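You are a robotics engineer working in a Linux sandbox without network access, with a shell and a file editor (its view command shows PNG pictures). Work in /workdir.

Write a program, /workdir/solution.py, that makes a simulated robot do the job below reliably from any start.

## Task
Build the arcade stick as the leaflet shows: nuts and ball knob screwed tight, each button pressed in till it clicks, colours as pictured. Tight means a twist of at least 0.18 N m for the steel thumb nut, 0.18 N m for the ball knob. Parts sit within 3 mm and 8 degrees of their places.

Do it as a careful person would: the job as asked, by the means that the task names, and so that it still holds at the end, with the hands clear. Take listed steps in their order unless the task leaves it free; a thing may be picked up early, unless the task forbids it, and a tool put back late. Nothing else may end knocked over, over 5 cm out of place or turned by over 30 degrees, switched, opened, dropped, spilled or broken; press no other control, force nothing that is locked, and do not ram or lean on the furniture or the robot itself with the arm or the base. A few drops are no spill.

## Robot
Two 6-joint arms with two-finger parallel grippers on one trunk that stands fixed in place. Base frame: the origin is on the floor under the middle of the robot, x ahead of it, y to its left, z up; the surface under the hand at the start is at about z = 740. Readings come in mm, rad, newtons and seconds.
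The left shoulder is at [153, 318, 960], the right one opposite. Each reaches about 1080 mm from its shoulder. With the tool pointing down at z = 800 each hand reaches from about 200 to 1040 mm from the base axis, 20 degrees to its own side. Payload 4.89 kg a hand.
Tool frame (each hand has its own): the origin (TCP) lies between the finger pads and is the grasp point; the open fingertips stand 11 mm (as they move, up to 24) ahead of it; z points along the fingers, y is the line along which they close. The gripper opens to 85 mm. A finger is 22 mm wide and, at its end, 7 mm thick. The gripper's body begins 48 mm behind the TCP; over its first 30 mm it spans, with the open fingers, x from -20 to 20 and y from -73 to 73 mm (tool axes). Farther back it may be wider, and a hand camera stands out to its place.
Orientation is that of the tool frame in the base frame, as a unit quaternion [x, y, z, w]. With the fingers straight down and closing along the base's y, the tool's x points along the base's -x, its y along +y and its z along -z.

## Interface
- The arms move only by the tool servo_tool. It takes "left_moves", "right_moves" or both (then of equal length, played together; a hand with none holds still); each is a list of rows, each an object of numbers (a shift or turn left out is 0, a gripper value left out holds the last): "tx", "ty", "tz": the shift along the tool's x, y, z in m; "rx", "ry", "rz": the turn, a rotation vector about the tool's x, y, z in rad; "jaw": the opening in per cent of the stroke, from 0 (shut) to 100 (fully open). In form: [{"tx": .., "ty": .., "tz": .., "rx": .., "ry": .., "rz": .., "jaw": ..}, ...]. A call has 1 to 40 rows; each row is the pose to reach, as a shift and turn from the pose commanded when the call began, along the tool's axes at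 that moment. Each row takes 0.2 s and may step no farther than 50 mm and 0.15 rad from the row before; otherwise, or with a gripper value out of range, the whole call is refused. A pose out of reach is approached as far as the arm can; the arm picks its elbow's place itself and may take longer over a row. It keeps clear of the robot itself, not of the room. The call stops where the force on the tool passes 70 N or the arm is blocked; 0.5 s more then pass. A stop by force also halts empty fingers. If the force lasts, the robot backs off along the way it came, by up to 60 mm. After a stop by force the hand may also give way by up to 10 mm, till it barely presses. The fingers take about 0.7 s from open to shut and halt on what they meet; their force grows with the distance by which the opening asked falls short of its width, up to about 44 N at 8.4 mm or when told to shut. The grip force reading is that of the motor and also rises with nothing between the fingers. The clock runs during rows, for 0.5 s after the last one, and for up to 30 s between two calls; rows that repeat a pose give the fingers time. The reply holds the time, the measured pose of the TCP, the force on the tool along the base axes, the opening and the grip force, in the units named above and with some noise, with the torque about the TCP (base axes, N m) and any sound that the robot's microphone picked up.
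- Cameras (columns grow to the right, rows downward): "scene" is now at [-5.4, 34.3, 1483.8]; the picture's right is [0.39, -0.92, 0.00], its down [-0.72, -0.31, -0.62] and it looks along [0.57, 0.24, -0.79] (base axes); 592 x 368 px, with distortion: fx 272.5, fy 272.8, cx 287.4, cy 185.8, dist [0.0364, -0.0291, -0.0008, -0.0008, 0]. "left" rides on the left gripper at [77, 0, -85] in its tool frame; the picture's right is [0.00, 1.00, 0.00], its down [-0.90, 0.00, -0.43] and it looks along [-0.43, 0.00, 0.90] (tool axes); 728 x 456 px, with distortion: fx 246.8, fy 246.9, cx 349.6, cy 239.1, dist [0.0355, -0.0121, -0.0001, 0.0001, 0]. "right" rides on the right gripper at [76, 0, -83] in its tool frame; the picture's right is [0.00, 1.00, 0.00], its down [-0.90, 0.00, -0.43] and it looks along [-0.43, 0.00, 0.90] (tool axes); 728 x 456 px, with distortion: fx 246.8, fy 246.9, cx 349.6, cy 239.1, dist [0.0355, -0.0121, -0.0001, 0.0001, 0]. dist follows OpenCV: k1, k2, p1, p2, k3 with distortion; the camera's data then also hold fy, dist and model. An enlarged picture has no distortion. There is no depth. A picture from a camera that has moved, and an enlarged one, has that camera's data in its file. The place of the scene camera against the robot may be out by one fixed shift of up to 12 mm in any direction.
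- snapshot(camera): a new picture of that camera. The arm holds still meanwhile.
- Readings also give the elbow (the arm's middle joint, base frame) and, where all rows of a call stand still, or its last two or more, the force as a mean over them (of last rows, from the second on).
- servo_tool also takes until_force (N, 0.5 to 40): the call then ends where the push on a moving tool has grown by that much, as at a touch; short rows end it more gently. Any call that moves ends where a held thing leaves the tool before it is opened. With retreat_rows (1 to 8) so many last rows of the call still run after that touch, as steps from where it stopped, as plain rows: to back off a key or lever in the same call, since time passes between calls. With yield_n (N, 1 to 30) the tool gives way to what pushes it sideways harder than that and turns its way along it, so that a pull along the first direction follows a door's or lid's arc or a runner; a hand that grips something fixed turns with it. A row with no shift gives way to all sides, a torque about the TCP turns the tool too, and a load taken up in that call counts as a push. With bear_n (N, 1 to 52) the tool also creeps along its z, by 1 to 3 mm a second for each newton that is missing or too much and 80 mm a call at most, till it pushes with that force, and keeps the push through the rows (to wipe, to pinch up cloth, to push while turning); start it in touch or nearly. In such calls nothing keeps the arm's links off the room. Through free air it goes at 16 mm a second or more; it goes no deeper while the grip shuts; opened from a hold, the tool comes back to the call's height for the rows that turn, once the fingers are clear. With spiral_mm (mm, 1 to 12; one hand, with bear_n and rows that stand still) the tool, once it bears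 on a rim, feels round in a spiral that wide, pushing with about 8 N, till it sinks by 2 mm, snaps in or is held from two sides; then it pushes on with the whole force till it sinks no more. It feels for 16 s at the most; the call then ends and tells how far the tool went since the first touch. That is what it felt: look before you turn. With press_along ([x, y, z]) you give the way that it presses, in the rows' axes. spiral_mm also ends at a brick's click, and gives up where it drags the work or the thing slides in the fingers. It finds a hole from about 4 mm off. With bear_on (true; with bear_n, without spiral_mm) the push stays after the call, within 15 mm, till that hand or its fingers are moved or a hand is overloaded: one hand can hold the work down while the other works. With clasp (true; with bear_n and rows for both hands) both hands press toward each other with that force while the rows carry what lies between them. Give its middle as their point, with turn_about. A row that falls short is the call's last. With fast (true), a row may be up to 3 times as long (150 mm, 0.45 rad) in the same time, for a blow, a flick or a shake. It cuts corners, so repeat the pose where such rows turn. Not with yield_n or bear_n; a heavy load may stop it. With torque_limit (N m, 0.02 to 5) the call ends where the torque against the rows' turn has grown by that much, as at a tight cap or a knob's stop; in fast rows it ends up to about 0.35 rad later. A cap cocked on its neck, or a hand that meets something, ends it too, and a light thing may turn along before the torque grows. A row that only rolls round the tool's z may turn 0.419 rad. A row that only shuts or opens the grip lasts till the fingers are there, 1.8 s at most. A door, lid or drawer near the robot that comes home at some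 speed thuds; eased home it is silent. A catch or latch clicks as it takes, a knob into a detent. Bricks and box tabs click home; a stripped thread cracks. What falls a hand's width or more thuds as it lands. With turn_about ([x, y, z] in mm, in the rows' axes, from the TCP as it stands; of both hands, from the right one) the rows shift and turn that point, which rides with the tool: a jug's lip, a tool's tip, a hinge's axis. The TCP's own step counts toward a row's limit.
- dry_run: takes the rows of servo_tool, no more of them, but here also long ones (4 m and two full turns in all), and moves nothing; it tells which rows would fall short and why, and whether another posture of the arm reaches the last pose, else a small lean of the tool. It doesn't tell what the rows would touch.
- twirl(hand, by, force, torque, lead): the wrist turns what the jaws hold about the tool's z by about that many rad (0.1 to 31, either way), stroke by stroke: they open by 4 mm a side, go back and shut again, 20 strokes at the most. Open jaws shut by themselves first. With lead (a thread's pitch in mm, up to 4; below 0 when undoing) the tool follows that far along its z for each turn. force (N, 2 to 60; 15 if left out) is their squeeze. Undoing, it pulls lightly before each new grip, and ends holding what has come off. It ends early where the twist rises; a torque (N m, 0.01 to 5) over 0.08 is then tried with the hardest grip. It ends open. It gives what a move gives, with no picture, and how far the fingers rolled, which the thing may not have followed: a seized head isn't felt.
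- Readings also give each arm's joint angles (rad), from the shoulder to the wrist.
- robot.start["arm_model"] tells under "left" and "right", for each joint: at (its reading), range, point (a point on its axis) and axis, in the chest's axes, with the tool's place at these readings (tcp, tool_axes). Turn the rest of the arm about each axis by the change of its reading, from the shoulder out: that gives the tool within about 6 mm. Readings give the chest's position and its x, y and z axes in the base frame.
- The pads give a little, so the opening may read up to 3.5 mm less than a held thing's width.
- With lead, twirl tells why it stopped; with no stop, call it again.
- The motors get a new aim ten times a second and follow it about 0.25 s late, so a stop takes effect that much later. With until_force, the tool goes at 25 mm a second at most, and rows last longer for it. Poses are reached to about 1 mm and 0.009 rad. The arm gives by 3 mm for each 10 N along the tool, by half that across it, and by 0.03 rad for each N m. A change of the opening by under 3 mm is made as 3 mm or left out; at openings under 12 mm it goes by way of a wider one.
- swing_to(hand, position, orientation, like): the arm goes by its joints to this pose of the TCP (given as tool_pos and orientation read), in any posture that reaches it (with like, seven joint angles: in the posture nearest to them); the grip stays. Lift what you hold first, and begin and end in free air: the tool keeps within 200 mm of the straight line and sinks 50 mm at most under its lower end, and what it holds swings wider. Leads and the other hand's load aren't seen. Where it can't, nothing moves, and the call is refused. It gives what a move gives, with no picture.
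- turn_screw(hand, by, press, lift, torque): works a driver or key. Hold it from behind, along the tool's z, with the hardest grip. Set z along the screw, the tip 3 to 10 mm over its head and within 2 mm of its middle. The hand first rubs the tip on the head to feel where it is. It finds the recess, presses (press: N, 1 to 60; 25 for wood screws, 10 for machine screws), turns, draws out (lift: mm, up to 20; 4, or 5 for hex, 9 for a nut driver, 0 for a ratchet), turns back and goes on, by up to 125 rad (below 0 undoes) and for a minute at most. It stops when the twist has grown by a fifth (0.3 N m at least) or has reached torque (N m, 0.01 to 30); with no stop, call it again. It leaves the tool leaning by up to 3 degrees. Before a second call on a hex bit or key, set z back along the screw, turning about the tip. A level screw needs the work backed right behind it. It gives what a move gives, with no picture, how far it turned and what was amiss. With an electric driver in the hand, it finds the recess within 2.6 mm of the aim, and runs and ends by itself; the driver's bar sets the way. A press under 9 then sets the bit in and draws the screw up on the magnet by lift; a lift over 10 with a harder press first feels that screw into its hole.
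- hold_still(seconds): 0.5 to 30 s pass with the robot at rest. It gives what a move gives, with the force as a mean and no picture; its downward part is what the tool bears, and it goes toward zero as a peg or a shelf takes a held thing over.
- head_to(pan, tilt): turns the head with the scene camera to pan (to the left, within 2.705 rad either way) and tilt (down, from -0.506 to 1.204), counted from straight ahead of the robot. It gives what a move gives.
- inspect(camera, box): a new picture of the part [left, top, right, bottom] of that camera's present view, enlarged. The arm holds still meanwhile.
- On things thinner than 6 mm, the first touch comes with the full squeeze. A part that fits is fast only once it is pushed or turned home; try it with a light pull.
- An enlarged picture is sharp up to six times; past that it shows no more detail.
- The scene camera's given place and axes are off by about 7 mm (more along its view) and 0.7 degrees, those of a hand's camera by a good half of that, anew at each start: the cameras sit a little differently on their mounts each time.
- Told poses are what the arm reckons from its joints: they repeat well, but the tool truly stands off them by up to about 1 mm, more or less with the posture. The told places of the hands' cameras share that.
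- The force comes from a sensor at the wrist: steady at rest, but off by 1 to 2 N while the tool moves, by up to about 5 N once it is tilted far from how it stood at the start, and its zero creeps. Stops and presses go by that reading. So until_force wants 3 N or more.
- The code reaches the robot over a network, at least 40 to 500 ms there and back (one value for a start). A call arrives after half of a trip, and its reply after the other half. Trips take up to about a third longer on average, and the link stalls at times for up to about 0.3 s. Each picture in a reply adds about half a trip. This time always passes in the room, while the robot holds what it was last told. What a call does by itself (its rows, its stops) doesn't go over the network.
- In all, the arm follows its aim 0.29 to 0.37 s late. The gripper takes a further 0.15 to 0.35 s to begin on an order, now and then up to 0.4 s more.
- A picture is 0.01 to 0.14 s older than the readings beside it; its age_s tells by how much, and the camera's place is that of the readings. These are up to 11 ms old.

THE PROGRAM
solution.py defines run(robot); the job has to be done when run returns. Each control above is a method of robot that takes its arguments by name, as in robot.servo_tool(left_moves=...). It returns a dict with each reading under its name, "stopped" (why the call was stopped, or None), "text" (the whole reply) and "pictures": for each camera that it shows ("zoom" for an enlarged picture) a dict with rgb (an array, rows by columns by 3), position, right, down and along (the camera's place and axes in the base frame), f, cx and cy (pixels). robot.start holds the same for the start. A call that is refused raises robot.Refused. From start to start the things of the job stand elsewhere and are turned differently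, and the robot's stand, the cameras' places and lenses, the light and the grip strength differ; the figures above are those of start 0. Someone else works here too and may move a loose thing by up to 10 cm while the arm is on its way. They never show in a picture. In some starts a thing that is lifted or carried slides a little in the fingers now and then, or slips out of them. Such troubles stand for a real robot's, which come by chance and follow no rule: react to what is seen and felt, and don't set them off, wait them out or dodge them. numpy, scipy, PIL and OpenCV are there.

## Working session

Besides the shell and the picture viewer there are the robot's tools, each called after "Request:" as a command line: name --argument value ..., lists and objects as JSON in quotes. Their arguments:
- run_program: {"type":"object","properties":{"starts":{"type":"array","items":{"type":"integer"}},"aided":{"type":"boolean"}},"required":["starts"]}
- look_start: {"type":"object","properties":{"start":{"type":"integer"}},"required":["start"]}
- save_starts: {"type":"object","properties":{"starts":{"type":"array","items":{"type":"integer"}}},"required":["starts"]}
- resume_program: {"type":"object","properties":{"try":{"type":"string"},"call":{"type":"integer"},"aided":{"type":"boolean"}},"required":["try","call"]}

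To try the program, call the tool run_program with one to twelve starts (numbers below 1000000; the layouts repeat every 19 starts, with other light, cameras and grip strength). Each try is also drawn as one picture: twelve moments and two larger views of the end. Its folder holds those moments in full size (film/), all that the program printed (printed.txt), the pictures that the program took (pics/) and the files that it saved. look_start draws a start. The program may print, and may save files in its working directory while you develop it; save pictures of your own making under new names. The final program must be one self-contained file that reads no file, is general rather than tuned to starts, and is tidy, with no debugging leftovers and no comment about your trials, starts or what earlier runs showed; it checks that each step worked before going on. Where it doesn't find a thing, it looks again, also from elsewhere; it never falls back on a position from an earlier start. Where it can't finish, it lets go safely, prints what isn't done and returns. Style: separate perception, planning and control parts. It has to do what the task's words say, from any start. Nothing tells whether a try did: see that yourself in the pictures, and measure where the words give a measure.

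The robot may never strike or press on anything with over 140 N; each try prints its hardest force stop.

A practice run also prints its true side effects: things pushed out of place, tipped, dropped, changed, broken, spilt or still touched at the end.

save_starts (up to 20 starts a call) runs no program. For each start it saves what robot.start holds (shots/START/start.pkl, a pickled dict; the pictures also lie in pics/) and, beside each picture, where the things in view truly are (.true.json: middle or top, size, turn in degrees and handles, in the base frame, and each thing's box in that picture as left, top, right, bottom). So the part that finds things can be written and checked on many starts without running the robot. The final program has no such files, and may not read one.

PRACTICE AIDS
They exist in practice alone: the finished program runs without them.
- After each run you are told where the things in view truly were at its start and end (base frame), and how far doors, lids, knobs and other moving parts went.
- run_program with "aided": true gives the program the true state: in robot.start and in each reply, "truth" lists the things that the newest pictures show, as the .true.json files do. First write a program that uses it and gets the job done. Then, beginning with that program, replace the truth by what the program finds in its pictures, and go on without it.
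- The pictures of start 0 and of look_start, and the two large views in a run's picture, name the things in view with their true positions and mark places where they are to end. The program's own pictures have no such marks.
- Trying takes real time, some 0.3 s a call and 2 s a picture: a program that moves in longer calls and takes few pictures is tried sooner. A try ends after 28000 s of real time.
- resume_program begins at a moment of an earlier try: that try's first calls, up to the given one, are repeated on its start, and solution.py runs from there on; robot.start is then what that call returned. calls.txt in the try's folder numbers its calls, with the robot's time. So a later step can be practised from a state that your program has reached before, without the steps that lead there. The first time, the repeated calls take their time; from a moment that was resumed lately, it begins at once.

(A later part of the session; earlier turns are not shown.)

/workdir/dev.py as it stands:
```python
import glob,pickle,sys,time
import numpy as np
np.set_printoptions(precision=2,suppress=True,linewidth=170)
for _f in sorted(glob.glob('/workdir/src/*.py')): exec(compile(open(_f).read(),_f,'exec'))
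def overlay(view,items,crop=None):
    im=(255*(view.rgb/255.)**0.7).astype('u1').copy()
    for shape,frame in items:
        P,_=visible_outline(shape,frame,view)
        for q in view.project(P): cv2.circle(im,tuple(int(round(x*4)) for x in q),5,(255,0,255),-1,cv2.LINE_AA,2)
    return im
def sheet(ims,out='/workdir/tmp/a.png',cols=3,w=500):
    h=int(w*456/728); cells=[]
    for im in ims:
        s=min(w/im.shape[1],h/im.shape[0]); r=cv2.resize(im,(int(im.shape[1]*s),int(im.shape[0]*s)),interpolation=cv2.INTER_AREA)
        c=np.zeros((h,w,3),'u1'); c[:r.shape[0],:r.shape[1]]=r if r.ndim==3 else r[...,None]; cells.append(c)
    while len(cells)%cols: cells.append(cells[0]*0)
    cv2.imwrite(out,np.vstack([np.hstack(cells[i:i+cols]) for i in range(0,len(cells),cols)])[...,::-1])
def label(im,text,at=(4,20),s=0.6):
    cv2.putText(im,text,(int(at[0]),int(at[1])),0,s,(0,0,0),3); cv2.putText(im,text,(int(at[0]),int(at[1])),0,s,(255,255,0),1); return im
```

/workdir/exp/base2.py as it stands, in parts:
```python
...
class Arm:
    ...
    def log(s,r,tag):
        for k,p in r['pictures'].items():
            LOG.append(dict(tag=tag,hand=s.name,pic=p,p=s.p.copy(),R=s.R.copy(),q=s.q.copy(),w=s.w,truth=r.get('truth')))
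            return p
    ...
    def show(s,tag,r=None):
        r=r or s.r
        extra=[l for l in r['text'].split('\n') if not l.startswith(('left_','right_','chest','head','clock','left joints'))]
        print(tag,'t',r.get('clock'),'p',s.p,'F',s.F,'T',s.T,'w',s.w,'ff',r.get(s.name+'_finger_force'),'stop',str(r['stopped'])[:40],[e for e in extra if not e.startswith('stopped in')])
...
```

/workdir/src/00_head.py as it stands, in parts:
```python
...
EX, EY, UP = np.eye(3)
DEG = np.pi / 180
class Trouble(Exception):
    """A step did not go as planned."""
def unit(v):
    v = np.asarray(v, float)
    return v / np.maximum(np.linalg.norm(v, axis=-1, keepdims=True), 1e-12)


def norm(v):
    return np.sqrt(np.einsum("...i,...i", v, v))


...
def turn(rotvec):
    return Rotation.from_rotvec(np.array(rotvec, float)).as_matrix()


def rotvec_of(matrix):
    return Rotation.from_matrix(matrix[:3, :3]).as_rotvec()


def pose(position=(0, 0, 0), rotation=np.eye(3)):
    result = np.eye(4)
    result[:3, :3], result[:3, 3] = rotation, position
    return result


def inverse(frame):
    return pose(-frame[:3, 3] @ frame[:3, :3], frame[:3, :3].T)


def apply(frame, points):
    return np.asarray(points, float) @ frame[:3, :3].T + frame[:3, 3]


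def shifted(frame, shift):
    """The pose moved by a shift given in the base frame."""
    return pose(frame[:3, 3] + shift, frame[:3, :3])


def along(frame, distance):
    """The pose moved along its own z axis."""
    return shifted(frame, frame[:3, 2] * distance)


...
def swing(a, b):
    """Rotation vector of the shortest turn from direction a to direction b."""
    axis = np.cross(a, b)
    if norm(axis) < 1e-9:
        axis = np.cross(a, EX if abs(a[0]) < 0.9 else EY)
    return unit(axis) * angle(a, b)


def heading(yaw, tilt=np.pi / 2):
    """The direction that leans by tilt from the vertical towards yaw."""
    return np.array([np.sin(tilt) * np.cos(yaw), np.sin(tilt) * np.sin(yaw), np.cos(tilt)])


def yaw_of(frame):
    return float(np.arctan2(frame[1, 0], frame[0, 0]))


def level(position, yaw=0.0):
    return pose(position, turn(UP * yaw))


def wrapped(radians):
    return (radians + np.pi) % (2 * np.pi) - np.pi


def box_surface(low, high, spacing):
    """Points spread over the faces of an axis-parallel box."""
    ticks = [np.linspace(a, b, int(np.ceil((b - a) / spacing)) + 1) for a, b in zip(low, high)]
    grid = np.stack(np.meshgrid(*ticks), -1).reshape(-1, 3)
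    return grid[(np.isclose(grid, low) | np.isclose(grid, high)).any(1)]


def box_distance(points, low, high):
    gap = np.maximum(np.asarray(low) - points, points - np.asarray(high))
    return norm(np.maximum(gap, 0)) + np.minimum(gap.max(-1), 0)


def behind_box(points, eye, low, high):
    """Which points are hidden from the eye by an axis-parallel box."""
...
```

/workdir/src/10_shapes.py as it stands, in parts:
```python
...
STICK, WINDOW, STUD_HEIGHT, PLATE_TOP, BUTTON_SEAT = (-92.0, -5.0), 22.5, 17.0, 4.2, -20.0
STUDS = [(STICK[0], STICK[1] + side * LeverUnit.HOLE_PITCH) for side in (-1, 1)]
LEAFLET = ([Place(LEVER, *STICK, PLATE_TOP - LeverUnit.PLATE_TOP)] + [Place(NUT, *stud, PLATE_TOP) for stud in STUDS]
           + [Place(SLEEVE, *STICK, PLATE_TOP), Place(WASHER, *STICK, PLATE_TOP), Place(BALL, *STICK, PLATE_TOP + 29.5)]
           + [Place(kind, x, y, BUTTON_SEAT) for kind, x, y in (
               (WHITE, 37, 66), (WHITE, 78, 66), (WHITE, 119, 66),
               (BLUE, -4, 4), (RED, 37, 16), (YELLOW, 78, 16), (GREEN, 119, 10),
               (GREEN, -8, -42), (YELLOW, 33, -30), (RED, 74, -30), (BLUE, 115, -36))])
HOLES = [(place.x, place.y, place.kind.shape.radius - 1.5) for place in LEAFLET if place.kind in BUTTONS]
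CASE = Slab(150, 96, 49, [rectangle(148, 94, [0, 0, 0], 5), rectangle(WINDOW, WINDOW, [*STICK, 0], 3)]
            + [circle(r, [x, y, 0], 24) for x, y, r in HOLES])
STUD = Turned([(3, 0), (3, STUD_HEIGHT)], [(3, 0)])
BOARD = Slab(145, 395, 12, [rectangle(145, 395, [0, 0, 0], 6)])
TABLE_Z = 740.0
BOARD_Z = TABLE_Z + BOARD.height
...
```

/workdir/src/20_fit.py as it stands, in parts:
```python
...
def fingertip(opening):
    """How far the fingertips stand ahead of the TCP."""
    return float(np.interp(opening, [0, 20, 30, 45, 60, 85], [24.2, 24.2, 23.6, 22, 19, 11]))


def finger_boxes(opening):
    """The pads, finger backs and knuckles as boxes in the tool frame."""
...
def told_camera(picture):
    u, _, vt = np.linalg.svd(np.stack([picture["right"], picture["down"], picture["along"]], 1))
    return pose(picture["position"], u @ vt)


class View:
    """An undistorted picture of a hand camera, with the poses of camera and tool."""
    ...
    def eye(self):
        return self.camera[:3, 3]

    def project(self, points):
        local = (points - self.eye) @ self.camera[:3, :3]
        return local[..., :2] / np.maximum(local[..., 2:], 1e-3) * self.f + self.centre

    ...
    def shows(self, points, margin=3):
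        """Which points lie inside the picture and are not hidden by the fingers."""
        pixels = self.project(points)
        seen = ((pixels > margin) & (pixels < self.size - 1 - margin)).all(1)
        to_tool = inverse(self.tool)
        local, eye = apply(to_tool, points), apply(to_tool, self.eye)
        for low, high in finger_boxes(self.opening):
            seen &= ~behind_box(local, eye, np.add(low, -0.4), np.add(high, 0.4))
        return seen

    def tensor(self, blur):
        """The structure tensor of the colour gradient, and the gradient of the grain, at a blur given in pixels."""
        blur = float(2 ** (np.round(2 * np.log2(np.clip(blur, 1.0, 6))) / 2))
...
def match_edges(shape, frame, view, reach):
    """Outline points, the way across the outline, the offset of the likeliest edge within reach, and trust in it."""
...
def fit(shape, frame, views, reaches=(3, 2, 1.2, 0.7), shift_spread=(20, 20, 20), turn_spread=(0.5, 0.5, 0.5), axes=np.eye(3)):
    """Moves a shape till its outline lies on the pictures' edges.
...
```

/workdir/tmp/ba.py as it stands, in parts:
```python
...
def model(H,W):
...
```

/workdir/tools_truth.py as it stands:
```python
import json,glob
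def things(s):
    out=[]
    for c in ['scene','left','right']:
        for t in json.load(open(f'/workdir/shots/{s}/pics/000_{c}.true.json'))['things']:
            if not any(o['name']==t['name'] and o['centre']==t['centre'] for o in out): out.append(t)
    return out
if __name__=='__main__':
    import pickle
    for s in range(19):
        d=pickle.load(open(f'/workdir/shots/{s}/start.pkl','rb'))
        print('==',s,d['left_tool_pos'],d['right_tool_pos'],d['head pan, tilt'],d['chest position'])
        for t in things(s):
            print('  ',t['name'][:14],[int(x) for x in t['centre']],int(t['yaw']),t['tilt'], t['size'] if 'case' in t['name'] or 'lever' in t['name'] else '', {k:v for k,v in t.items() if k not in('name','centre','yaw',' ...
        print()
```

```bash
cd /workdir; cat > src/30_plan.py <<'E'
# ======================================================================================================================
# Planning: what the arm can reach, what is in its way, and the poses to look, take and put from
# ======================================================================================================================

DOWN = np.diag([-1.0, 1.0, -1.0])
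CAMERA = np.array([77.0, 0, -85])
LOOK = np.array([-np.sin(8 * DEG), 0, np.cos(8 * DEG)])
APPROACH = 50.0


def tool_axes(yaw, lean=np.zeros(3)):
    """Fingers down, the camera on the side away from yaw, and then leant by a rotation vector."""
    return turn(lean) @ turn(UP * yaw) @ DOWN


def yaw_and_lean(tool):
    lean = swing(-UP, tool[:3, 2])
    return yaw_of(turn(-lean) @ tool[:3, :3] @ DOWN), lean


def leg(start, goal, long_way=False, step=45.0, turn_step=0.125):
    """Evenly spaced poses from just after start up to goal."""
    (yaw0, lean0), (yaw1, lean1) = yaw_and_lean(start), yaw_and_lean(goal)
    spin = wrapped(yaw1 - yaw0)
    spin -= long_way * np.sign(spin) * 2 * np.pi
    shift = goal[:3, 3] - start[:3, 3]
    count = int(max(1, np.ceil(norm(shift) / step), np.ceil((abs(spin) + norm(lean1 - lean0)) / turn_step)))
    return [pose(start[:3, 3] + shift * s, tool_axes(yaw0 + spin * s, lean0 + (lean1 - lean0) * s)) for s in np.arange(1, count + 1) / count]


def hand_points(opening):
    """Points on the hand in the tool frame, and the room that each of them needs."""
    fingers = np.vstack([box_surface(low, high, 6 if i < 4 else 10) for i, (low, high) in enumerate(finger_boxes(opening))])
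    bulk = np.vstack([box_surface(low, high, 20) for low, high in (
        ((-20, -73, -100), (20, 73, -42)), ((-55, -17, -120), (-30, 17, -83)), ((30, -15, -115), (97, 15, -83)))])
    return np.vstack([fingers, bulk]), np.concatenate([np.zeros(len(fingers)), np.full(len(bulk), 5.0)])


class Kinematics:
    """An arm whose shoulder turns about the vertical and carries a plane two-link chain with an offset wrist."""

    ELBOW_RANGE, TWIST_LIMIT = (0.3, 2.8), 2.95
    RADII = np.array([40, 44, 46, 48, 46, 46, 52, 48, 52, 50, 48, 48, 48, 50, 52, 70, 70]) + 12.0

    def __init__(self, model, chest):
        points, axes = np.array(model["point"]) + chest, np.array(model["axis"])
        self.shoulder = points[0]
        self.upper_offset, self.fore_offset, self.hand_offset = (points[[1, 4, 5]] - self.shoulder) @ axes[1]
        self.upper, self.fore = norm(np.cross(points[3] - points[1], axes[1])), norm(points[4] - points[3])
        self.link = (points[6] - points[5]) @ axes[5]
        self.hand = (np.array(model["tcp"]) + chest - points[5]) @ -axes[6]

    def solve(self, tools):
        """For each tool pose: whether it is in reach, the last joint's angle, and the centres of spheres that cover the arm."""
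        tcp, x, y, z = (tools[:, :3, i] for i in (3, 0, 1, 2))
        hub = tcp - self.hand * z
        out = hub - self.shoulder
        bearing = np.arctan2(out[:, 1], out[:, 0]) - np.arcsin(np.clip(self.hand_offset / norm(out[:, :2]), -1, 1))
        ahead = np.stack([np.cos(bearing), np.sin(bearing), 0 * bearing], 1)
        side = np.cross(UP, ahead)
        link = unit(np.cross(z, side))
        inner = hub - self.link * link
        reach, rise = ((inner - self.shoulder) * ahead).sum(1), inner[:, 2] - self.shoulder[2]
        bend = np.arccos(np.clip((reach ** 2 + rise ** 2 - self.upper ** 2 - self.fore ** 2) / (2 * self.upper * self.fore), -1, 1))
        lift = np.arctan2(reach, rise) - np.arctan2(self.fore * np.sin(bend), self.upper + self.fore * np.cos(bend))
        twist = np.arctan2(-(y * link).sum(1), -(x * link).sum(1))
        elbow = self.shoulder + self.upper * (np.sin(lift)[:, None] * ahead + np.cos(lift)[:, None] * UP) + self.fore_offset * side
        wrist = inner + (self.fore_offset - self.hand_offset) * side
        forearm = [wrist + (elbow - wrist) * share for share in (0.15, 0.3, 0.45, 0.6, 0.8)]
        centres = np.stack([tcp - z * back for back in (115, 150, 190, 242, 280)]
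                           + [(hub + inner) / 2, inner, (inner + wrist) / 2, wrist, wrist + 25 * side] + forearm
                           + [elbow, elbow + (self.upper_offset - self.fore_offset) * side], 1)
        ends = np.stack([tcp + 85 * x - 99 * z, tcp - 60 * z, tcp], 1)
        folded = (norm(ends[:, :, None] - centres[:, None, 8:]) - self.RADII[8:] < [[25], [65], [45]]).any((1, 2))
        reached = ((bend > self.ELBOW_RANGE[0]) & (bend < self.ELBOW_RANGE[1]) & (reach > 60) & (abs(twist) < self.TWIST_LIMIT)
                   & (abs((z * side).sum(1)) < 0.92) & (link * ahead).sum(1).astype(bool) & (z[:, 2] < -0.25) & ~folded)
        return reached, twist, centres


class Room:
    """What stands on and around the table. The fixed things are measured from the middle of the board."""

    WALL_AHEAD, WALL_LEFT, MAT = 380.0, 580.0, np.array([[-385.0, -585.0], [360.0, 565.0]])
    SILL, CLUTTER = ((330, -410, 810), (500, 320, 870)), ((-400, -1500, 700), (400, -570, 800))
    LEAFLET_FOOT, LEAFLET_LEAN, LEAFLET_HALF_WIDTH, LEAFLET_TOP = 153.0, 20 * DEG, 215.0, 1020.0
    GROUND_GIVE = 1.5

    def __init__(self, board, case):
        self.board, self.case = board, case
        self.loose, self.fitted = [], []

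    def on_board(self, points):
        """The points as measured from the middle of the board, with their true heights."""
        return apply(inverse(self.board), points) + UP * self.board[2, 3]

    def ground(self, points):
        local = self.on_board(points)
        return np.where((abs(local[..., :2]) < BOARD.box[1, :2]).all(-1), BOARD_Z, TABLE_Z)

    def ground_distance(self, points):
        return np.minimum(points[..., 2] - TABLE_Z, BOARD.distance(apply(inverse(self.board), points)))

    def leaflet_distance(self, points):
        x, y, z = np.moveaxis(self.on_board(points), -1, 0)
        face = (z - TABLE_Z) * np.sin(self.LEAFLET_LEAN) - (x - self.LEAFLET_FOOT) * np.cos(self.LEAFLET_LEAN)
        return np.max([face, abs(y) - self.LEAFLET_HALF_WIDTH, z - self.LEAFLET_TOP], 0)

    def case_solids(self):
        return ([(CASE, self.case)] + [(STUD, self.case @ pose((*stud, 0))) for stud in STUDS]
                + [(place.kind.shape, self.case @ place.frame) for place in self.fitted])

    def distance(self, points, ignore=None, horizon=30.0):
        """How far each point is from the nearest solid, up to a horizon."""
        flat = points.reshape(-1, 3)
        local = self.on_board(flat)
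        gaps = np.min([self.ground_distance(flat) + self.GROUND_GIVE, self.leaflet_distance(flat), self.WALL_AHEAD - local[:, 0],
                       self.WALL_LEFT - local[:, 1], box_distance(local, *self.SILL), box_distance(local, *self.CLUTTER)], 0)
        low = np.flatnonzero(flat[:, 2] < self.case[2, 3] + 80 + horizon)
        for shape, frame in self.case_solids() + [(t.kind.shape, t.frame) for t in self.loose if t is not ignore]:
            near = low[norm(flat[low] - frame[:3, 3]) < np.hypot(shape.radius, shape.height) + horizon]
            if len(near):
                gaps[near] = np.minimum(gaps[near], shape.distance(apply(inverse(frame), flat[near])))
        return np.minimum(gaps, horizon).reshape(points.shape[:-1])

    def hides(self, points, eye):
        """Which points lie behind the case."""
        to_case = inverse(self.case)
        return behind_box(apply(to_case, points), apply(to_case, eye), CASE.box[0] - 15 * UP, CASE.box[1] - UP)


@dataclass
class Grip:
    """A way to take a part: the tool's pose, and the opening on the way there."""
    tool: np.ndarray
    opening: float
    cost: float


class Planner:
    """Chooses poses and paths for the working arm."""

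    def __init__(self, kinematics, room):
        self.kinematics, self.room = kinematics, room

    def clearance(self, tools, opening, load=None, ignore=None):
        """For each tool pose the least gap between the room and the arm with what it holds; minus infinity out of reach."""
        tools = np.asarray(tools)
        reached, _, centres = self.kinematics.solve(tools)
        gaps = np.full(len(tools), -np.inf)
        points, needs = hand_points(opening)
        if load is not None:
            points, needs = np.vstack([points, apply(load.frame, load.kind.shape.hull)]), np.pad(needs, (0, len(load.kind.shape.hull)))
        if reached.any():
            world = points @ tools[reached, :3, :3].transpose(0, 2, 1) + tools[reached, None, :3, 3]
            gaps[reached] = np.minimum((self.room.distance(world, ignore) - needs).min(1),
                                       (self.room.distance(centres[reached], ignore, 110) - self.kinematics.RADII).min(1))
        return gaps

    def effort(self, start, tools):
        """A rough measure of the time from one pose to others."""
        tools = np.asarray(tools)
        twists = self.kinematics.solve(np.concatenate([[start], tools]))[1]
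        return norm(tools[:, :3, 3] - start[:3, 3]) / 2000 + abs(twists[1:] - twists[0]) / 12

    def route(self, start, goal, opening, load=None):
        """Poses that lead from start to goal, as low and as straight as the room allows."""
        ends = np.maximum(self.clearance([start, goal], opening, load), 0)
        top, centre = max(start[2, 3], goal[2, 3]), self.kinematics.shoulder + 430 * EX
        for rise, pull in ((None, 0), (0, 0), (30, 0), (70, 0), (130, 0), (70, 120), (150, 120), (230, 0), (230, 200)):
            stops = [start, goal] if rise is None else [
                shifted(end, UP * (top + rise - end[2, 3]) + pull * unit((centre - end[:3, 3]) * [1, 1, 0])) for end in (start, goal)]
            for long_way in (False, True):
                legs = [(start, stops[0], False), (*stops, long_way), (stops[1], goal, False)]
                legs = [(a, b, way) for a, b, way in legs if not np.allclose(a, b, atol=1e-3)] or [(start, goal, False)]
                fine = np.array([p for a, b, way in legs for p in leg(a, b, way, 20)])
                reached, twists, _ = self.kinematics.solve(np.concatenate([[start], fine]))
                if not reached[1:].all() or (abs(np.diff(twists)) > 0.6).any():
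                    continue
                wanted = np.min([np.full(len(fine), 16)] + [gap + 0.2 * norm(fine[:, :3, 3] - end[:3, 3]) for gap, end in zip(ends, (start, goal))], 0)
                if (self.clearance(fine, opening, load) > wanted - 0.5).all():
                    return [p for a, b, way in legs for p in leg(a, b, way)]
        raise Trouble("there is no clear path for the hand")

    def viewpoint(self, start, target, distance, sight=UP, yaw=None, opening=60):
        """A tool pose whose camera sees the target from about that direction, and with about that yaw."""
        base = swing(UP, sight)
        leans = [np.zeros(3)] + [heading(a * np.pi / 4) * tilt * DEG for tilt in (13, 26, 40) for a in range(8)]
        yaws = np.arange(12) * np.pi / 6 + (yaw_and_lean(start)[0] if yaw is None else yaw)
        rotations = np.array([turn(base) @ turn(lean) for lean in leans])[:, None] @ np.array([tool_axes(y) for y in yaws])
        rotations = rotations.reshape(-1, 3, 3)
        tools = np.array([pose(target - rotation @ (CAMERA + distance * LOOK), rotation) for rotation in rotations])
        costs = np.repeat(norm(np.array(leans)), len(yaws)) * 2 + self.effort(start, tools)
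        if yaw is not None:
            costs += np.tile(abs(wrapped(yaws - yaw)), len(leans))
        for batch in np.array_split(np.argsort(costs), 10):
            for tool in tools[batch][self.clearance(tools[batch], opening) > 20]:
                if not self.room.hides(target[None], apply(tool, CAMERA))[0]:
                    return tool
        raise Trouble("there is no place to look from")

    def grips(self, start, thing, pitches):
        """The ways to take a part with the fingers leaning by one of these angles against its axis, the best first."""
        kind, axis = thing.kind, thing.frame[:3, 2]
        level_axes = tool_axes(np.arctan2(axis[1], axis[0]), swing(UP, axis))
        rotations = np.array([level_axes @ turn(UP * a * np.pi / 12) @ turn(EY * pitch) for a in range(24) for pitch in pitches])
        rotations = rotations[rotations[:, 2, 2] < -np.cos(68 * DEG)]
        contact, found = apply(thing.frame, UP * kind.grip_height), []
        for share, spare, price in ((1, 14, 0), (1, 7, 0.25), (0.6, 12, 0.6), (0.3, 12, 1.2)):
            tools = np.array([pose(contact - r[:, 2] * (fingertip(kind.width) - share * kind.grip_depth), r) for r in rotations]).reshape(-1, 4, 4)
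            if len(tools) == 0 or len(found) > 30:
                break
            gaps = self.clearance(tools, kind.width, ignore=thing)
            for back, credit in ((0, 0), (20, 0), (APPROACH, -4)):
                fine = gaps > Room.GROUND_GIVE
                if fine.any():
                    poses = [along(tool, -back) for tool in tools[fine]]
                    gaps[fine] = np.minimum(gaps[fine], self.clearance(poses, kind.width + spare, ignore=None if back else thing) + credit * 0)
            costs = price + self.effort(start, tools) + 1.5 * np.maximum(0, 1 - gaps / 6) + (1 + tools[:, 2, 2]) * 2
            found += [Grip(tool, kind.width + spare, cost) for tool, cost, gap in zip(tools, costs, gaps) if gap > Room.GROUND_GIVE]
        return sorted(found, key=lambda grip: grip.cost)


E
cat > src/40_arm.py <<'E'
# ======================================================================================================================
# Control: moving one arm and taking pictures with its camera
# ======================================================================================================================

STROKE = 85.0


class Arm:
    """One arm, with its latest readings."""

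    def __init__(self, robot, side):
        self.robot, self.side = robot, side
        self.note(robot.start)
        picture = robot.start["pictures"][side]
        self.mount, self.fix = inverse(self.tool) @ told_camera(picture), np.eye(4)
        self.focal, self.centre = float(picture["f"]), np.array([picture["cx"], picture["cy"]], float)
        self.picture_size = np.array(picture["rgb"].shape[1::-1])

    def note(self, reply):
        read = lambda name: np.array(reply[f"{self.side}_{name}"], float)
        self.tool = pose(read("tool_pos"), Rotation.from_quat(read("orientation")).as_matrix())
        self.opening, self.force, self.torque = float(read("grip_width")), read("wrist_force"), read("ft_torque")
        self.twist, self.stopped, self.text = float(read("joint angles")[6]), reply["stopped"], reply["text"]

    def servo(self, rows, **options):
        """Plays rows, and tells whether all of them ran."""
        self.note(self.robot.servo_tool(**{f"{self.side}_moves": rows}, **options))
        return not self.stopped

    def follow(self, poses, opening=None, **options):
        """Moves the tool through closely spaced poses, and tells whether it got to the end."""
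        while len(poses):
            rows = []
            for goal in poses[:40]:
                step = inverse(self.tool) @ goal
                if rows and norm(rotvec_of(step)) > 2.0:
                    break
                rows.append(dict(zip(("tx", "ty", "tz", "rx", "ry", "rz"), map(float, [*step[:3, 3] / 1000, *rotvec_of(step)]))))
            if opening is not None:
                rows[0]["jaw"] = 100 * opening / STROKE
            if not self.servo(rows, **options):
                return False
            poses = poses[len(rows):]
            if len(poses):
                poses = leg(self.tool, poses[0]) + list(poses[1:])
        return True

    def is_at(self, goal, tolerance):
        step = inverse(self.tool) @ goal
        return norm(step[:3, 3]) < tolerance and norm(rotvec_of(step)) < 0.006 + tolerance / 200

    def move(self, goal, tolerance=3.0, opening=None):
        """A straight move through free air, repeated for what is left till the tool is there."""
        for _ in range(3):
            if not self.follow(leg(self.tool, goal), opening):
                raise Trouble(self.stopped)
            if self.is_at(goal, tolerance):
                return
        if not self.is_at(goal, max(tolerance, 2.0)):
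            raise Trouble("the hand did not get where it was sent")

    def feel(self, goal, force, step=4.0, **options):
        """A slow straight move that ends at a touch. Tells how far from the goal it ended."""
        self.follow(leg(self.tool, goal, step=step), until_force=force, **options)
        return float(norm(goal[:3, 3] - self.tool[:3, 3]))

    def set_opening(self, opening):
        self.servo([{"jaw": 100 * float(np.clip(opening, 0, STROKE)) / STROKE}])

    def roll(self, radians, **options):
        count = int(np.ceil(abs(radians) / 0.41))
        return count == 0 or self.servo([{"rz": float(radians * (i + 1) / count)} for i in range(count)], **options)

    def picture(self, centre, half_height):
        """An undistorted picture of that part of the camera's view."""
        half = np.minimum(max(half_height, self.picture_size[1] / 12) * self.picture_size / self.picture_size[1], self.picture_size / 2)
        centre = np.clip(centre, half, self.picture_size - half)
        box = [int(round(edge)) for edge in (*(centre - half), *(centre + half))]
        return View(self.robot.inspect(camera=self.side, box=box)["pictures"]["zoom"], self.mount, self.fix, self.opening)

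    def whole_view(self):
        return self.picture(self.picture_size / 2, self.picture_size[1] / 2)

    def wide_view(self):
        """All that the camera sees above the fingers."""
        half_height = (self.centre[1] + 20) / 2
        return self.picture(np.array([self.centre[0], half_height]), half_height)

    def close_view(self, point, radius):
        local = apply(inverse(self.tool @ self.mount @ self.fix), point)
        return self.picture(self.centre + self.focal * local[:2] / local[2], self.focal * radius / local[2])


E
python3 - <<'E'
import os
os.chdir('/workdir')
from dev import *
for s in (0,5,17):
    d=pickle.load(open(f'shots/{s}/start.pkl','rb'))
    K=Kinematics(d['arm_model']['left'],np.array(d['chest position']))
    print(K.__dict__)
    T=pose(d['left_tool_pos'],Rotation.from_quat(d['left_orientation']).as_matrix())
    r,t,c=K.solve(T[None]); print(r,t,d['left_joint angles'],c[0,-2],d['left_elbow'])
for r in ('006_start2','005_start8','004_start0'):
  for e in pickle.load(open(f'runs/{r}/log.pkl','rb')):
    if e.get('hand','left')=='left' and 'R' in e and 'q' in e:
        r,t,c=K.solve(pose(e['p'],e['R'])[None]); print(r,t,e['q'][6],end=' | ')
E
```

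```text
{'shoulder': array([ 60.1, 420.2, 960. ]), 'upper_offset': np.float64(-138.01104), 'fore_offset': np.float64(-6.981479999999976), 'hand_offset': np.float64(-134.02097999999995), 'upper': np.float64(424.99889901507555), 'fore': np.float64(391.9777289591846), 'link': np.float64(99.97604000000003), 'hand': np.float64(242.05889000000002)}
[ True] [-0.74] [-0.744, -0.047, 0.0, 1.932, 1.885, 1.571, -0.744] [  49.65  401.12 1384.5 ] [49.9, 401.0, 1384.8]
{'shoulder': array([ 60.1, 420. , 959.9]), 'upper_offset': np.float64(-138.006), 'fore_offset': np.float64(-6.980199999999999), 'hand_offset': np.float64(-134.02459999999996), 'upper': np.float64(424.95581619928447), 'fore': np.float64(391.99987244895885), 'link': np.float64(99.95239999999997), 'hand': np.float64(242.05821000000014)}
[ True] [-0.62] [-0.616, -0.028, 0.0, 1.941, 1.911, 1.571, -0.616] [  54.16  407.23 1384.68] [54.0, 407.0, 1384.9]
{'shoulder': array([ 60. , 420.1, 960. ]), 'upper_offset': np.float64(-137.98086), 'fore_offset': np.float64(-7.00440000000002), 'hand_offset': np.float64(-133.98711), 'upper': np.float64(425.00102634385723), 'fore': np.float64(392.0523689508839), 'link': np.float64(99.94646999999999), 'hand': np.float64(242.06165)}
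[ True] [-0.7] [-0.698, -0.354, 0.0, 2.124, 1.77, 1.571, -0.698] [ -48.38  319.97 1358.63] [-48.1, 320.1, 1358.9]
[ True] [-0.14] -0.136 | [ True] [1.04] 1.038 | [False] [3.06] 3.06 | [ True] [2.42] 2.417 | [ True] [-0.26] -0.262 | [ True] [1.2] 1.197 | [ True] [-1.62] -1.623 | [False] [-0.09] -0.089 | [ True] [-0.3] -0.304 | [ True] [-0.42] -0.422 | [ True] [-0.1] -0.103 | [ True] [-0.15] -0.145 | [ True] [-0.01] -0.01 | [ True] [-0.02] -0.019 | [ True] [-0.67] -0.674 | [ True] [0.64] 0.642 | [ True] [-0.24] -0.239 | [ True] [0.38] 0.38 | [ True] [-0.69] -0.686 | [ True] [-0.82] -0.819 | [ True] [0.66] 0.663 | [ True] [-0.08] -0.086 | [ True] [-0.12] -0.126 | [ True] [1.43] 1.431 | [ True] [0.05] 0.049 | [ True] [0.06] 0.059 | [ True] [1.56] 1.557 | [ True] [-0.63] -0.632 | [ True] [-1.65] -1.644 | [ True] [-2.69] -2.686 | [ True] [-0.56] -0.56 | [ True] [-0.97] -0.972 | [ True] [-1.93] -1.923 | [ True] [-0.46] -0.457 | [ True] [-0.79] -0.787 | [ True] [-2.11] -2.112 | [ True] [-0.49] -0.489 | [ True] [-1.02] -1.025 | [ True] [-2.48] -2.48 | [ True] [-0.28] -0.281 | [ True] [-0.52] -0.517 | [ True] [-2.22] -2.224 | [ True] [-0.28] -0.281 | [False] [-0.87] -0.874 | [ True] [-2.52] -2.52 | 
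```

```bash
cd /workdir; python3 - <<'E'
p='src/30_plan.py'; s=open(p).read()
s=s.replace(" & (link * ahead).sum(1).astype(bool)","")
s=s.replace('''            for back, credit in ((0, 0), (20, 0), (APPROACH, -4)):
''','''            for back in (0, 20, APPROACH):
''').replace(" + credit * 0)",")")
open(p,'w').write(s)
p='src/20_fit.py'; s=open(p).read()
s=s.replace('''        pixels = self.project(points)
        seen = ((pixels > margin) & (pixels < self.size - 1 - margin)).all(1)
        to_tool = inverse(self.tool)
        local, eye = apply(to_tool, points), apply(to_tool, self.eye)
        for low, high in finger_boxes(self.opening):
            seen &= ~behind_box(local, eye, np.add(low, -0.4), np.add(high, 0.4))
        return seen
''','''        pixels = self.project(points)
        seen = ((pixels > margin) & (pixels < self.size - 1 - margin)).all(1)
        low = np.flatnonzero(seen & (pixels[:, 1] > self.centre[1]))
        if len(low):
            to_tool = inverse(self.tool)
            local, eye = apply(to_tool, points[low]), apply(to_tool, self.eye)
            hidden = [behind_box(local, eye, np.add(a, -0.4), np.add(b, 0.4)) for a, b in finger_boxes(self.opening)]
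            seen[low] = ~np.any(hidden, 0) & (pixels[low, 1] < self.centre[1] + 0.45 * self.f)
        return seen
''')
open(p,'w').write(s)
E
cat > src/24_layout.py <<'E'
# ======================================================================================================================
# Perception: the board, the case, and the camera's place on the hand
# ======================================================================================================================

def plan_view(view, z, cell):
    """The picture as seen from straight above on a level plane: the plane's points, their colours, and which of them show."""
    x, y = np.meshgrid(np.arange(100, 1150, cell), np.arange(-400, 1150, cell), indexing="ij")
    points = np.stack([x, y, np.full(x.shape, z)], -1).astype(float)
    pixels = view.project(points).astype(np.float32)
    image = cv2.GaussianBlur(view.rgb.astype(np.float32), (0, 0), 0.3 * cell * view.f / (view.eye[2] - z) + 0.3)
    colours = cv2.remap(image, pixels[..., 0], pixels[..., 1], cv2.INTER_LINEAR, borderMode=cv2.BORDER_REPLICATE)
    return points, colours + 4, view.shows(points.reshape(-1, 3)).reshape(x.shape)


def match_pattern(view, z, cue, inside, reach, yaws, cell=4, band=12):
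    """Finds the level pose of a flat pattern whose inside stands out by a cue. Gives the pose and its merit from 0 to 1."""
    points, colours, shown = plan_view(view, z, cell)
    values, weight = cue(colours) * shown, shown.astype(np.float32)
    surround = cv2.blur(values, (9, 9)) / np.maximum(cv2.blur(weight, (9, 9)), 1e-3)
    half = int(reach / cell) + 4
    contrast = np.pad(np.tanh((values - surround) / 0.08) * weight, half)
    ticks = np.arange(-half, half + 1) * cell
    grid = np.stack(np.meshgrid(ticks, ticks, [0.0], indexing="ij"), -1)[:, :, 0]
    best = (-1.0, None)
    for yaw in yaws:
        depth = inside(grid @ turn(UP * yaw))
        template = (np.tanh(depth / cell) * (abs(depth) < band)).astype(np.float32)
        merit = cv2.matchTemplate(contrast.astype(np.float32), template, cv2.TM_CCORR) / abs(template).sum()
        index = np.unravel_index(merit.argmax(), merit.shape)
        if merit[index] > best[0]:
            best = (float(merit[index]), level(points[index], yaw))
    return best[::-1]


def inside_panel(points):
    flat = points[..., :2]
    holes = [norm(flat - (x, y)) - r for x, y, r in HOLES]
    return np.min([-box_distance(flat, *CASE.box[:, :2]) - 2, box_distance(flat - STICK, -WINDOW, WINDOW)] + holes, 0)


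def find_board(view):
    """The grey board on the blue mat, or None."""
    frame, merit = match_pattern(view, BOARD_Z, lambda rgb: np.log(rgb[..., 0] / rgb[..., 2]),
                                 lambda points: -box_distance(points[..., :2], *BOARD.box[:, :2]), BOARD.radius, np.arange(-6, 6.1, 1) * DEG)
    return frame if merit > 0.2 else None


def find_case(view):
    """The white panel with its dark holes, or None."""
    frame, merit = match_pattern(view, BOARD_Z + CASE.height - 3, lambda rgb: np.log(rgb.min(-1)) / 2, inside_panel, CASE.radius,
                                 np.arange(0, 360, 4) * DEG)
    if merit < 0.25:
        return None
    return fit(CASE, frame, [view], (14, 10, 7, 4, 3), (10, 10, 4), (0.04, 0.04, 0.1))


def calibrate(views, case):
    """From several pictures of the panel: the camera's offset from its told place, and the case's pose."""
    sightings = []
    for view in views:
        frame = fit(CASE, case, [view], (9, 6, 4, 2.5, 1.5, 1, 0.7), (10, 10, 10), (0.1, 0.1, 0.1))
        points, _, offset, trust = match_edges(CASE, frame, view, 1.0)
        points = points[(trust > 0.5) & (abs(offset) < 0.4)]
        if len(points) > 120:
            sightings.append((view, apply(inverse(frame), points), (view.project(points) - view.centre) / view.f))
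    if len(sightings) < 4:
        raise Trouble("the panel was not seen well enough")

    def unpack(x):
        return pose(x[:3], turn(x[3:6] / 200)), case @ pose(x[6:9], turn(x[9:] / 200))

    def misses(x):
        fix, frame = unpack(x)
        local = [apply(inverse(view.told @ fix) @ frame, points) for view, points, _ in sightings]
        return np.concatenate([(p[:, :2] - seen * p[:, 2:]).ravel() for p, (_, _, seen) in zip(local, sightings)] + [0.2 * x[:6]])

    result = least_squares(misses, np.zeros(12), loss="soft_l1", f_scale=0.5)
    if np.median(abs(result.fun)) > 0.6:
        raise Trouble("the pictures of the panel do not agree")
    return unpack(result.x)


E
cat >> dev.py <<'E'
def undistorted(p):
    K=np.array([[p['f'],0,p['cx']],[0,p['fy'],p['cy']],[0,0,1]]); q=dict(p); q['rgb']=cv2.undistort(p['rgb'],K,np.array(p['dist'])); return q
E
python3 - <<'E'
import os
os.chdir('/workdir')
from dev import *
from tools_truth import things
ims=[]
for s in range(19):
    d=pickle.load(open(f'shots/{s}/start.pkl','rb'))
    T=pose(d['left_tool_pos'],Rotation.from_quat(d['left_orientation']).as_matrix()); p=undistorted(d['pictures']['left'])
    v=View(p,inverse(T)@told_camera(p),np.eye(4),85)
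    t0=time.time(); b=find_board(v); t1=time.time(); c=find_case(v); t2=time.time()
    tr=things(s); w=[t for t in tr if 'washer' in t['name']][0]['centre']
    print(s,None if b is None else (b[:2,3]-np.add(w[:2],[20,-275]),round(yaw_of(b)/DEG)),None if c is None else (c[:3,3]-tr[0]['centre'],round(yaw_of(c)/DEG-tr[0]['yaw'],1)),round(t1-t0,2),round(t2-t1,2))
    ims.append(overlay(v,[(a,f) for a,f in ((BOARD,b),(CASE,c)) if f is not None]))
sheet(ims,cols=4,w=470)
E
```

```text
0 None (array([ 4.26,  2.41, 13.87]), -0.2) 0.13 0.56
1 (array([-3.,  0.]), 0) (array([1.98, 0.54, 9.63]), -0.4) 0.15 0.58
2 (array([-9.,  2.]), 0) (array([-2.9 ,  0.02, 17.23]), -0.0) 0.15 0.59
3 (array([-535.,  154.]), 0) (array([-0.33,  2.94, 11.93]), -0.2) 0.16 0.59
4 (array([-15.,   6.]), -1) (array([-4.8 , -2.74, 22.11]), -0.3) 0.16 0.6
5 (array([-3.,  6.]), 1) (array([-4.98,  0.04, 17.82]), -0.2) 0.16 0.63
6 (array([-545.,  -22.]), 0) (array([-3.21,  1.8 , 15.93]), 0.4) 0.17 0.63
7 (array([-261.,  174.]), -1) (array([ 1.93, -0.74, 17.03]), -0.3) 0.17 0.58
8 (array([-263.,  184.]), 0) (array([-0.5 ,  4.7 , 18.45]), -0.2) 0.16 0.61
9 (array([-541.,  146.]), 0) (array([-3.4 ,  3.55, 17.9 ]), 0.3) 0.16 0.59
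10 (array([-547.,  180.]), 0) (array([-8.27,  0.28, 19.2 ]), -0.0) 0.17 0.57
11 (array([-7.,  0.]), 0) (array([ 0.99, -7.07, 22.4 ]), -0.3) 0.16 0.61
12 (array([-539.,  124.]), 0) (array([-3.98,  1.12, 24.05]), -0.7) 0.15 0.59
13 (array([-545.,  160.]), 0) (array([-7.42, -0.65, 11.09]), -0.4) 0.16 0.45
14 (array([-13.,   2.]), 0) (array([-6.29,  1.32, 14.6 ]), -0.7) 0.12 0.45
15 (array([ 7., -2.]), 0) (array([-3.44,  0.94, 19.13]), -0.4) 0.13 0.48
16 (array([-539.,  166.]), 0) (array([-0.25, -0.24, 17.53]), -0.3) 0.13 0.51
17 (array([-539.,  134.]), 0) (array([-2.22, -1.05, 12.31]), -0.2) 0.16 0.55
18 (array([-539.,  174.]), 0) (array([-1.32,  1.72, 17.09]), -0.6) 0.16 0.59
```

```bash
cd /workdir; mkdir -p devsrc; cat > src/50_job.py <<'E'
# ======================================================================================================================
# The job
# ======================================================================================================================

class Builder:
    """Builds the stick with the left arm; the right one keeps out of the way."""

    OPEN = 60.0

    def __init__(self, robot):
        self.robot, self.arm = robot, Arm(robot, "left")
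        self.kinematics = Kinematics(robot.start["arm_model"]["left"], np.array(robot.start["chest position"]))
        self.room = self.planner = None
        self.load = None

    # ---- getting about

    def travel(self, goal, opening=None, tolerance=3.0):
        """Goes to a pose in free air, around what is in the way."""
        widest = self.arm.opening if opening is None else max(opening, self.arm.opening)
        if not self.arm.follow(self.planner.route(self.arm.tool, goal, widest, self.load), opening):
            raise Trouble(self.arm.stopped)
        if not self.arm.is_at(goal, tolerance):
            self.arm.move(goal, tolerance)

    def look(self, target, distance, sight=UP, yaw=None):
        self.travel(self.planner.viewpoint(self.arm.tool, target, distance, sight, yaw), self.OPEN, 10)
        return self.arm.wide_view()

    # ---- getting to know the table

    def park_other_arm(self):
        other = Arm(self.robot, "right")
        shoulder = np.array(self.robot.start["arm_model"]["right"]["point"][0]) + self.robot.start["chest position"]
        other.move(pose(shoulder + [340, -90, 150], other.tool[:3, :3]), 10)

    def overview(self):
        """Finds the board and the case from high above."""
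        start = self.arm.tool
        for shift, pitch in (((0, 0), 20), ((0, -120), 20), ((-60, 60), 30), ((40, -200), 10)):
            self.arm.move(pose([*start[:2, 3] + shift, 1220], tool_axes(0, -EY * pitch * DEG)), 10, STROKE)
            view = self.arm.whole_view()
            board, case = find_board(view), find_case(view)
            if board is not None and case is not None:
                self.room = Room(board, case)
                self.planner = Planner(self.kinematics, self.room)
                return
        raise Trouble("the case and the board were not found")

    def calibrate_camera(self):
        """Measures where the camera sits on the hand, by looking at the panel from several sides."""
        views, mounts, centre = [], [], self.room.case[:3, 3]
        for yaw, tilt, distance in ((-110, 25, 220), (-60, 0, 280), (-20, 35, 200), (30, 0, 190), (70, 30, 240), (130, 10, 220)):
            views.append(self.look(centre, distance, heading(yaw * DEG + np.pi, tilt * DEG), yaw * DEG))
            mounts.append(inverse(self.arm.tool) @ views[-1].told)
        self.arm.mount = pose(np.mean(mounts, 0)[:3, 3], Rotation.from_matrix(np.array(mounts)[:, :3, :3]).mean().as_matrix())
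        self.arm.fix, self.room.case = calibrate(views, self.room.case)

    def sweep(self, low, high, sight=UP):
        """Yields pictures that together show this stretch of the table, given from the middle of the board."""
        x, y = np.meshgrid(np.arange(low[0], high[0] + 1, 20), np.arange(low[1], high[1] + 1, 20))
        cells = apply(self.room.board, np.stack([x.ravel(), y.ravel(), 0 * x.ravel()], 1))
        cells[:, 2] = self.room.ground(cells) + 12
        cells = cells[(CASE.distance(apply(inverse(self.room.case), cells)) > 12) & (self.room.leaflet_distance(cells) > 8)]
        while len(cells):
            patch = cells[(abs(cells - cells[0]) < (210, 290, 50)).all(1)]
            target = patch[np.argmin(norm(patch - patch.mean(0)))]
            done = norm(cells - target) < 50
            try:
                view = self.look(target, 310, sight, yaw=0)
            except Trouble:
                cells = cells[~done]
                continue
            steep = unit(view.eye - cells)[:, 2] > 0.7
            cells = cells[~(done | steep & view.shows(cells, 40) & ~self.room.hides(cells, view.eye))]
            yield view


E
cat > devsrc/record.py <<'E'

# ---------------- development recorder ----------------
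import pickle, time, traceback
np.set_printoptions(precision=1, suppress=True, linewidth=170)
REC = dict(views=[], calls=[], tag='', truth=None, clock=0, room=None, notes=[])
class Spy:
    def __init__(s, robot): s._r = robot; s.start = robot.start; s.Refused = robot.Refused; REC['truth'] = robot.start.get('truth')
    def __getattr__(s, name):
        def call(**kw):
            r = getattr(s._r, name)(**kw)
            if r.get('truth') is not None: REC['truth'] = r['truth']
            REC['clock'] = r.get('clock', REC['clock'])
            REC['calls'].append((name, kw, {k: v for k, v in r.items() if k not in ('pictures', 'truth')}))
            return r
        return call
_picture = Arm.picture
def picture(self, *a):
    v = _picture(self, *a); v.index = len(REC['views'])
    room = REC['room']() if REC['room'] else None
    REC['views'].append(dict(tag=REC['tag'], told=v.told, tool=self.tool, mount=self.mount, fix=self.fix, f=v.f, centre=v.centre, opening=v.opening,
        truth=REC['truth'], clock=REC['clock'], call=len(REC['calls']), caller=[f.name for f in traceback.extract_stack()[-7:-1]],
        room=None if room is None else dict(board=room.board, case=room.case, loose=[(t.kind.name, t.frame, t.score) for t in room.loose],
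                                            fitted=[LEAFLET.index(p) for p in room.fitted])))
    return v
Arm.picture = picture
def dump():
    pickle.dump({k: v for k, v in REC.items() if k != 'room'}, open('rec.pkl', 'wb'))
def say(*a):
    print('[%d s, call %d, pic %d]' % (REC['clock'], len(REC['calls']), len(REC['views'])), *a)
E
cat > devsrc/collect.py <<'E'
def run(robot):
    try: collect(Spy(robot))
    except Exception: traceback.print_exc()
    finally: dump()
def collect(robot):
    b = Builder(robot); REC['room'] = lambda: b.room
    w = [t for t in robot.start['truth'] if 'washer' in t['name']][0]['centre']
    global find_board
    find_board = lambda view: level([w[0] + 20, w[1] - 275, 752])
    b.park_other_arm(); REC['tag'] = 'overview'; b.overview()
    REC['tag'] = 'calib'; b.calibrate_camera(); say('fix', b.arm.fix[:3, 3], rotvec_of(b.arm.fix) * 1000, 'case', b.room.case[:3, 3])
    REC['tag'] = 'leaflet'; p = apply(b.room.board, [200, 0, 120]); b.look(p, 330, heading(np.pi, 0.9), 0)
    seen = []; REC['tag'] = 'survey'; n = 0
    for v in b.sweep((-200, -500), (200, 480)):
        n += 1
        for t in REC['truth']:
            if 'case' not in t['name'] and not any(norm(np.subtract(t['centre'], o['centre'])) < 5 for o in seen): seen.append(t)
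    say(n, 'views', len(seen), 'parts')
    seen.sort(key=lambda t: -t['centre'][1])
    for t in seen:
        c = np.array(t['centre'], float); REC['tag'] = 'look %s %s' % (t['name'], t['centre'])
        try:
            b.look(c, 200); b.arm.close_view(c, 80 if 'lever' in t['name'] else 40)
            if t['tilt'] or 'ball' in t['name'] or 'lever' in t['name']:
                for a in (0.5, 2.6):
                    b.look(c, 200, heading(a + np.pi / 2, 0.6)); b.arm.close_view(c, 80 if 'lever' in t['name'] else 40)
        except Trouble as e: say(t['name'], e)
    say('done')
E
cat > build.sh <<'E'
#!/bin/bash
# ./build.sh [dev files...]  -> solution.py
cd /workdir; cat src/*.py > solution.py; for f in "$@"; do cat devsrc/$f.py >> solution.py; done; python3 -m py_compile solution.py && wc -l solution.py
E
chmod +x build.sh; ./build.sh record collect
cat > fake.py <<'E'
"""kinematic stand-in for the robot, to catch plain errors before a real try"""
import pickle,numpy as np
from scipy.spatial.transform import Rotation as Rot
class Fake:
    class Refused(Exception): pass
    def __init__(s,start):
        s.start=pickle.load(open(f'/workdir/shots/{start}/start.pkl','rb')); s.r={k:v for k,v in s.start.items() if k!='pictures'}; s.t=0; s.n=0
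        from tools_truth import things
        s.start['truth']=s.r['truth']=things(start)
        p=s.start['pictures']['left']; R=Rot.from_quat(s.r['left_orientation']).as_matrix()
        s.cp=R.T@(p['position']-s.r['left_tool_pos']); s.cR=R.T@np.stack([p['right'],p['down'],p['along']],1)
    def servo_tool(s,**kw):
        for side in('left','right'):
            rows=kw.get(side+'_moves')
            if not rows: continue
            assert 1<=len(rows)<=40
            a=np.array([[r.get(k,0) for k in('tx','ty','tz','rx','ry','rz')] for r in rows]); d=np.diff(np.vstack([np.zeros(6),a]),axis=0)
            assert np.linalg.norm(d[:,:3],axis=1).max()<=0.05,d
            if abs(a[:,:5]).max()>0: assert np.linalg.norm(d[:,3:],axis=1).max()<=0.15,np.linalg.norm(d[:,3:],axis=1)
            R=Rot.from_quat(s.r[side+'_orientation']); s.r[side+'_tool_pos']=list(s.r[side+'_tool_pos']+R.apply(a[-1,:3]*1000)); s.r[side+'_orientation']=list((R*Rot.from_rotvec(a[-1,3:])).as_quat())
            for r in rows:
                if 'jaw' in r: s.r[side+'_grip_width']=r['jaw']*.85
            s.t+=0.2*len(rows)+1
        s.r['clock']=s.t; s.n+=1
        return dict(s.r)
    def inspect(s,camera,box):
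        R=Rot.from_quat(s.r['left_orientation']).as_matrix(); p=s.start['pictures']['left']; k=728/(box[2]-box[0]); A=R@s.cR
        assert 0<=box[0]<box[2]<=728 and 0<=box[1]<box[3]<=456,box
        return dict(stopped=None,text='',pictures=dict(zoom=dict(rgb=np.zeros((455,728,3),'u1'),position=s.r['left_tool_pos']+R@s.cp,right=A[:,0],down=A[:,1],along=A[:,2],f=p['f']*k,cx=(p['cx']-box[0])*k,cy=(p['cy']-box[1])*k)))
E
cat > tmp/f1.py <<'E'
import sys; sys.path.insert(0,'/workdir')
from fake import Fake
from tools_truth import things
exec(open('/workdir/solution.py').read())
for s in range(19):
    t=things(s)[0]; C=level([*t['centre'][:2],800],t['yaw']*DEG)
    find_case=lambda v:C; calibrate=lambda v,c:(np.eye(4),c)
    REC['views'].clear(); REC['calls'].clear(); t0=time.time(); print(s); collect(Spy(Fake(s))); print(time.time()-t0)
E
python3 tmp/f1.py 2>&1 | tail -100
```

```text
1017 solution.py
0
[27 s, call 15, pic 7] fix [0. 0. 0.] [0. 0. 0.] case [464. 452. 800.]
[48 s, call 30, pic 14] 6 views 15 parts
[94 s, call 93, pic 56] done
0.815187931060791
1
[26 s, call 15, pic 7] fix [0. 0. 0.] [0. 0. 0.] case [574. 374. 800.]
[53 s, call 34, pic 16] 8 views 15 parts
[97 s, call 97, pic 58] done
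0.9237957000732422
2
[27 s, call 15, pic 7] fix [0. 0. 0.] [0. 0. 0.] case [611. 394. 800.]
[52 s, call 32, pic 15] 7 views 15 parts
[100 s, call 95, pic 57] done
0.9093613624572754
3
[27 s, call 15, pic 7] fix [0. 0. 0.] [0. 0. 0.] case [571. 387. 800.]
[52 s, call 34, pic 16] 8 views 15 parts
[96 s, call 91, pic 54] done
0.8488597869873047
4
[26 s, call 15, pic 7] fix [0. 0. 0.] [0. 0. 0.] case [561. 494. 800.]
[51 s, call 32, pic 15] 7 views 15 parts
[95 s, call 89, pic 53] done
0.7763991355895996
5
[27 s, call 15, pic 7] fix [0. 0. 0.] [0. 0. 0.] case [459. 297. 800.]
[53 s, call 34, pic 16] 8 views 15 parts
[91 s, call 91, pic 54] done
0.6343441009521484
6
[27 s, call 15, pic 7] fix [0. 0. 0.] [0. 0. 0.] case [579. 401. 800.]
[52 s, call 34, pic 16] 8 views 15 parts
[101 s, call 103, pic 62] done
0.8420910835266113
7
[26 s, call 15, pic 7] fix [0. 0. 0.] [0. 0. 0.] case [611. 394. 800.]
[51 s, call 32, pic 15] 7 views 15 parts
[110 s, call 101, pic 61] done
0.9254372119903564
8
[26 s, call 15, pic 7] fix [0. 0. 0.] [0. 0. 0.] case [761. 344. 800.]
[50 s, call 32, pic 15] 7 views 15 parts
[102 s, call 101, pic 61] done
0.9431307315826416
9
[27 s, call 15, pic 7] fix [0. 0. 0.] [0. 0. 0.] case [711. 394. 800.]
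[50 s, call 32, pic 15] 7 views 15 parts
[101 s, call 95, pic 57] done
0.8770039081573486
10
[26 s, call 15, pic 7] fix [0. 0. 0.] [0. 0. 0.] case [625. 457. 800.]
[52 s, call 34, pic 16] 8 views 15 parts
[104 s, call 97, pic 58] done
0.8822593688964844
11
[27 s, call 15, pic 7] fix [0. 0. 0.] [0. 0. 0.] case [661. 444. 800.]
[51 s, call 32, pic 15] 7 views 15 parts
[103 s, call 101, pic 61] done
0.9632902145385742
12
[26 s, call 15, pic 7] fix [0. 0. 0.] [0. 0. 0.] case [649. 345. 800.]
[53 s, call 36, pic 17] 9 views 15 parts
[100 s, call 99, pic 59] done
0.9079208374023438
13
[26 s, call 15, pic 7] fix [0. 0. 0.] [0. 0. 0.] case [711. 344. 800.]
[50 s, call 32, pic 15] 7 views 15 parts
[99 s, call 95, pic 57] done
0.9124476909637451
14
[26 s, call 15, pic 7] fix [0. 0. 0.] [0. 0. 0.] case [509. 312. 800.]
[50 s, call 32, pic 15] 7 views 15 parts
[106 s, call 101, pic 61] done
0.9125733375549316
15
[26 s, call 15, pic 7] fix [0. 0. 0.] [0. 0. 0.] case [542. 405. 800.]
[52 s, call 34, pic 16] 8 views 15 parts
[100 s, call 97, pic 58] done
0.8574180603027344
16
[26 s, call 15, pic 7] fix [0. 0. 0.] [0. 0. 0.] case [653. 338. 800.]
[54 s, call 38, pic 18] 10 views 15 parts
[93 s, call 95, pic 56] done
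0.7526919841766357
17
[27 s, call 15, pic 7] fix [0. 0. 0.] [0. 0. 0.] case [524. 411. 800.]
[51 s, call 32, pic 15] 7 views 15 parts
[89 s, call 89, pic 53] done
0.6158332824707031
18
[27 s, call 15, pic 7] fix [0. 0. 0.] [0. 0. 0.] case [589. 505. 800.]
[51 s, call 32, pic 15] 7 views 15 parts
[91 s, call 89, pic 53] done
0.7294394969940186
```

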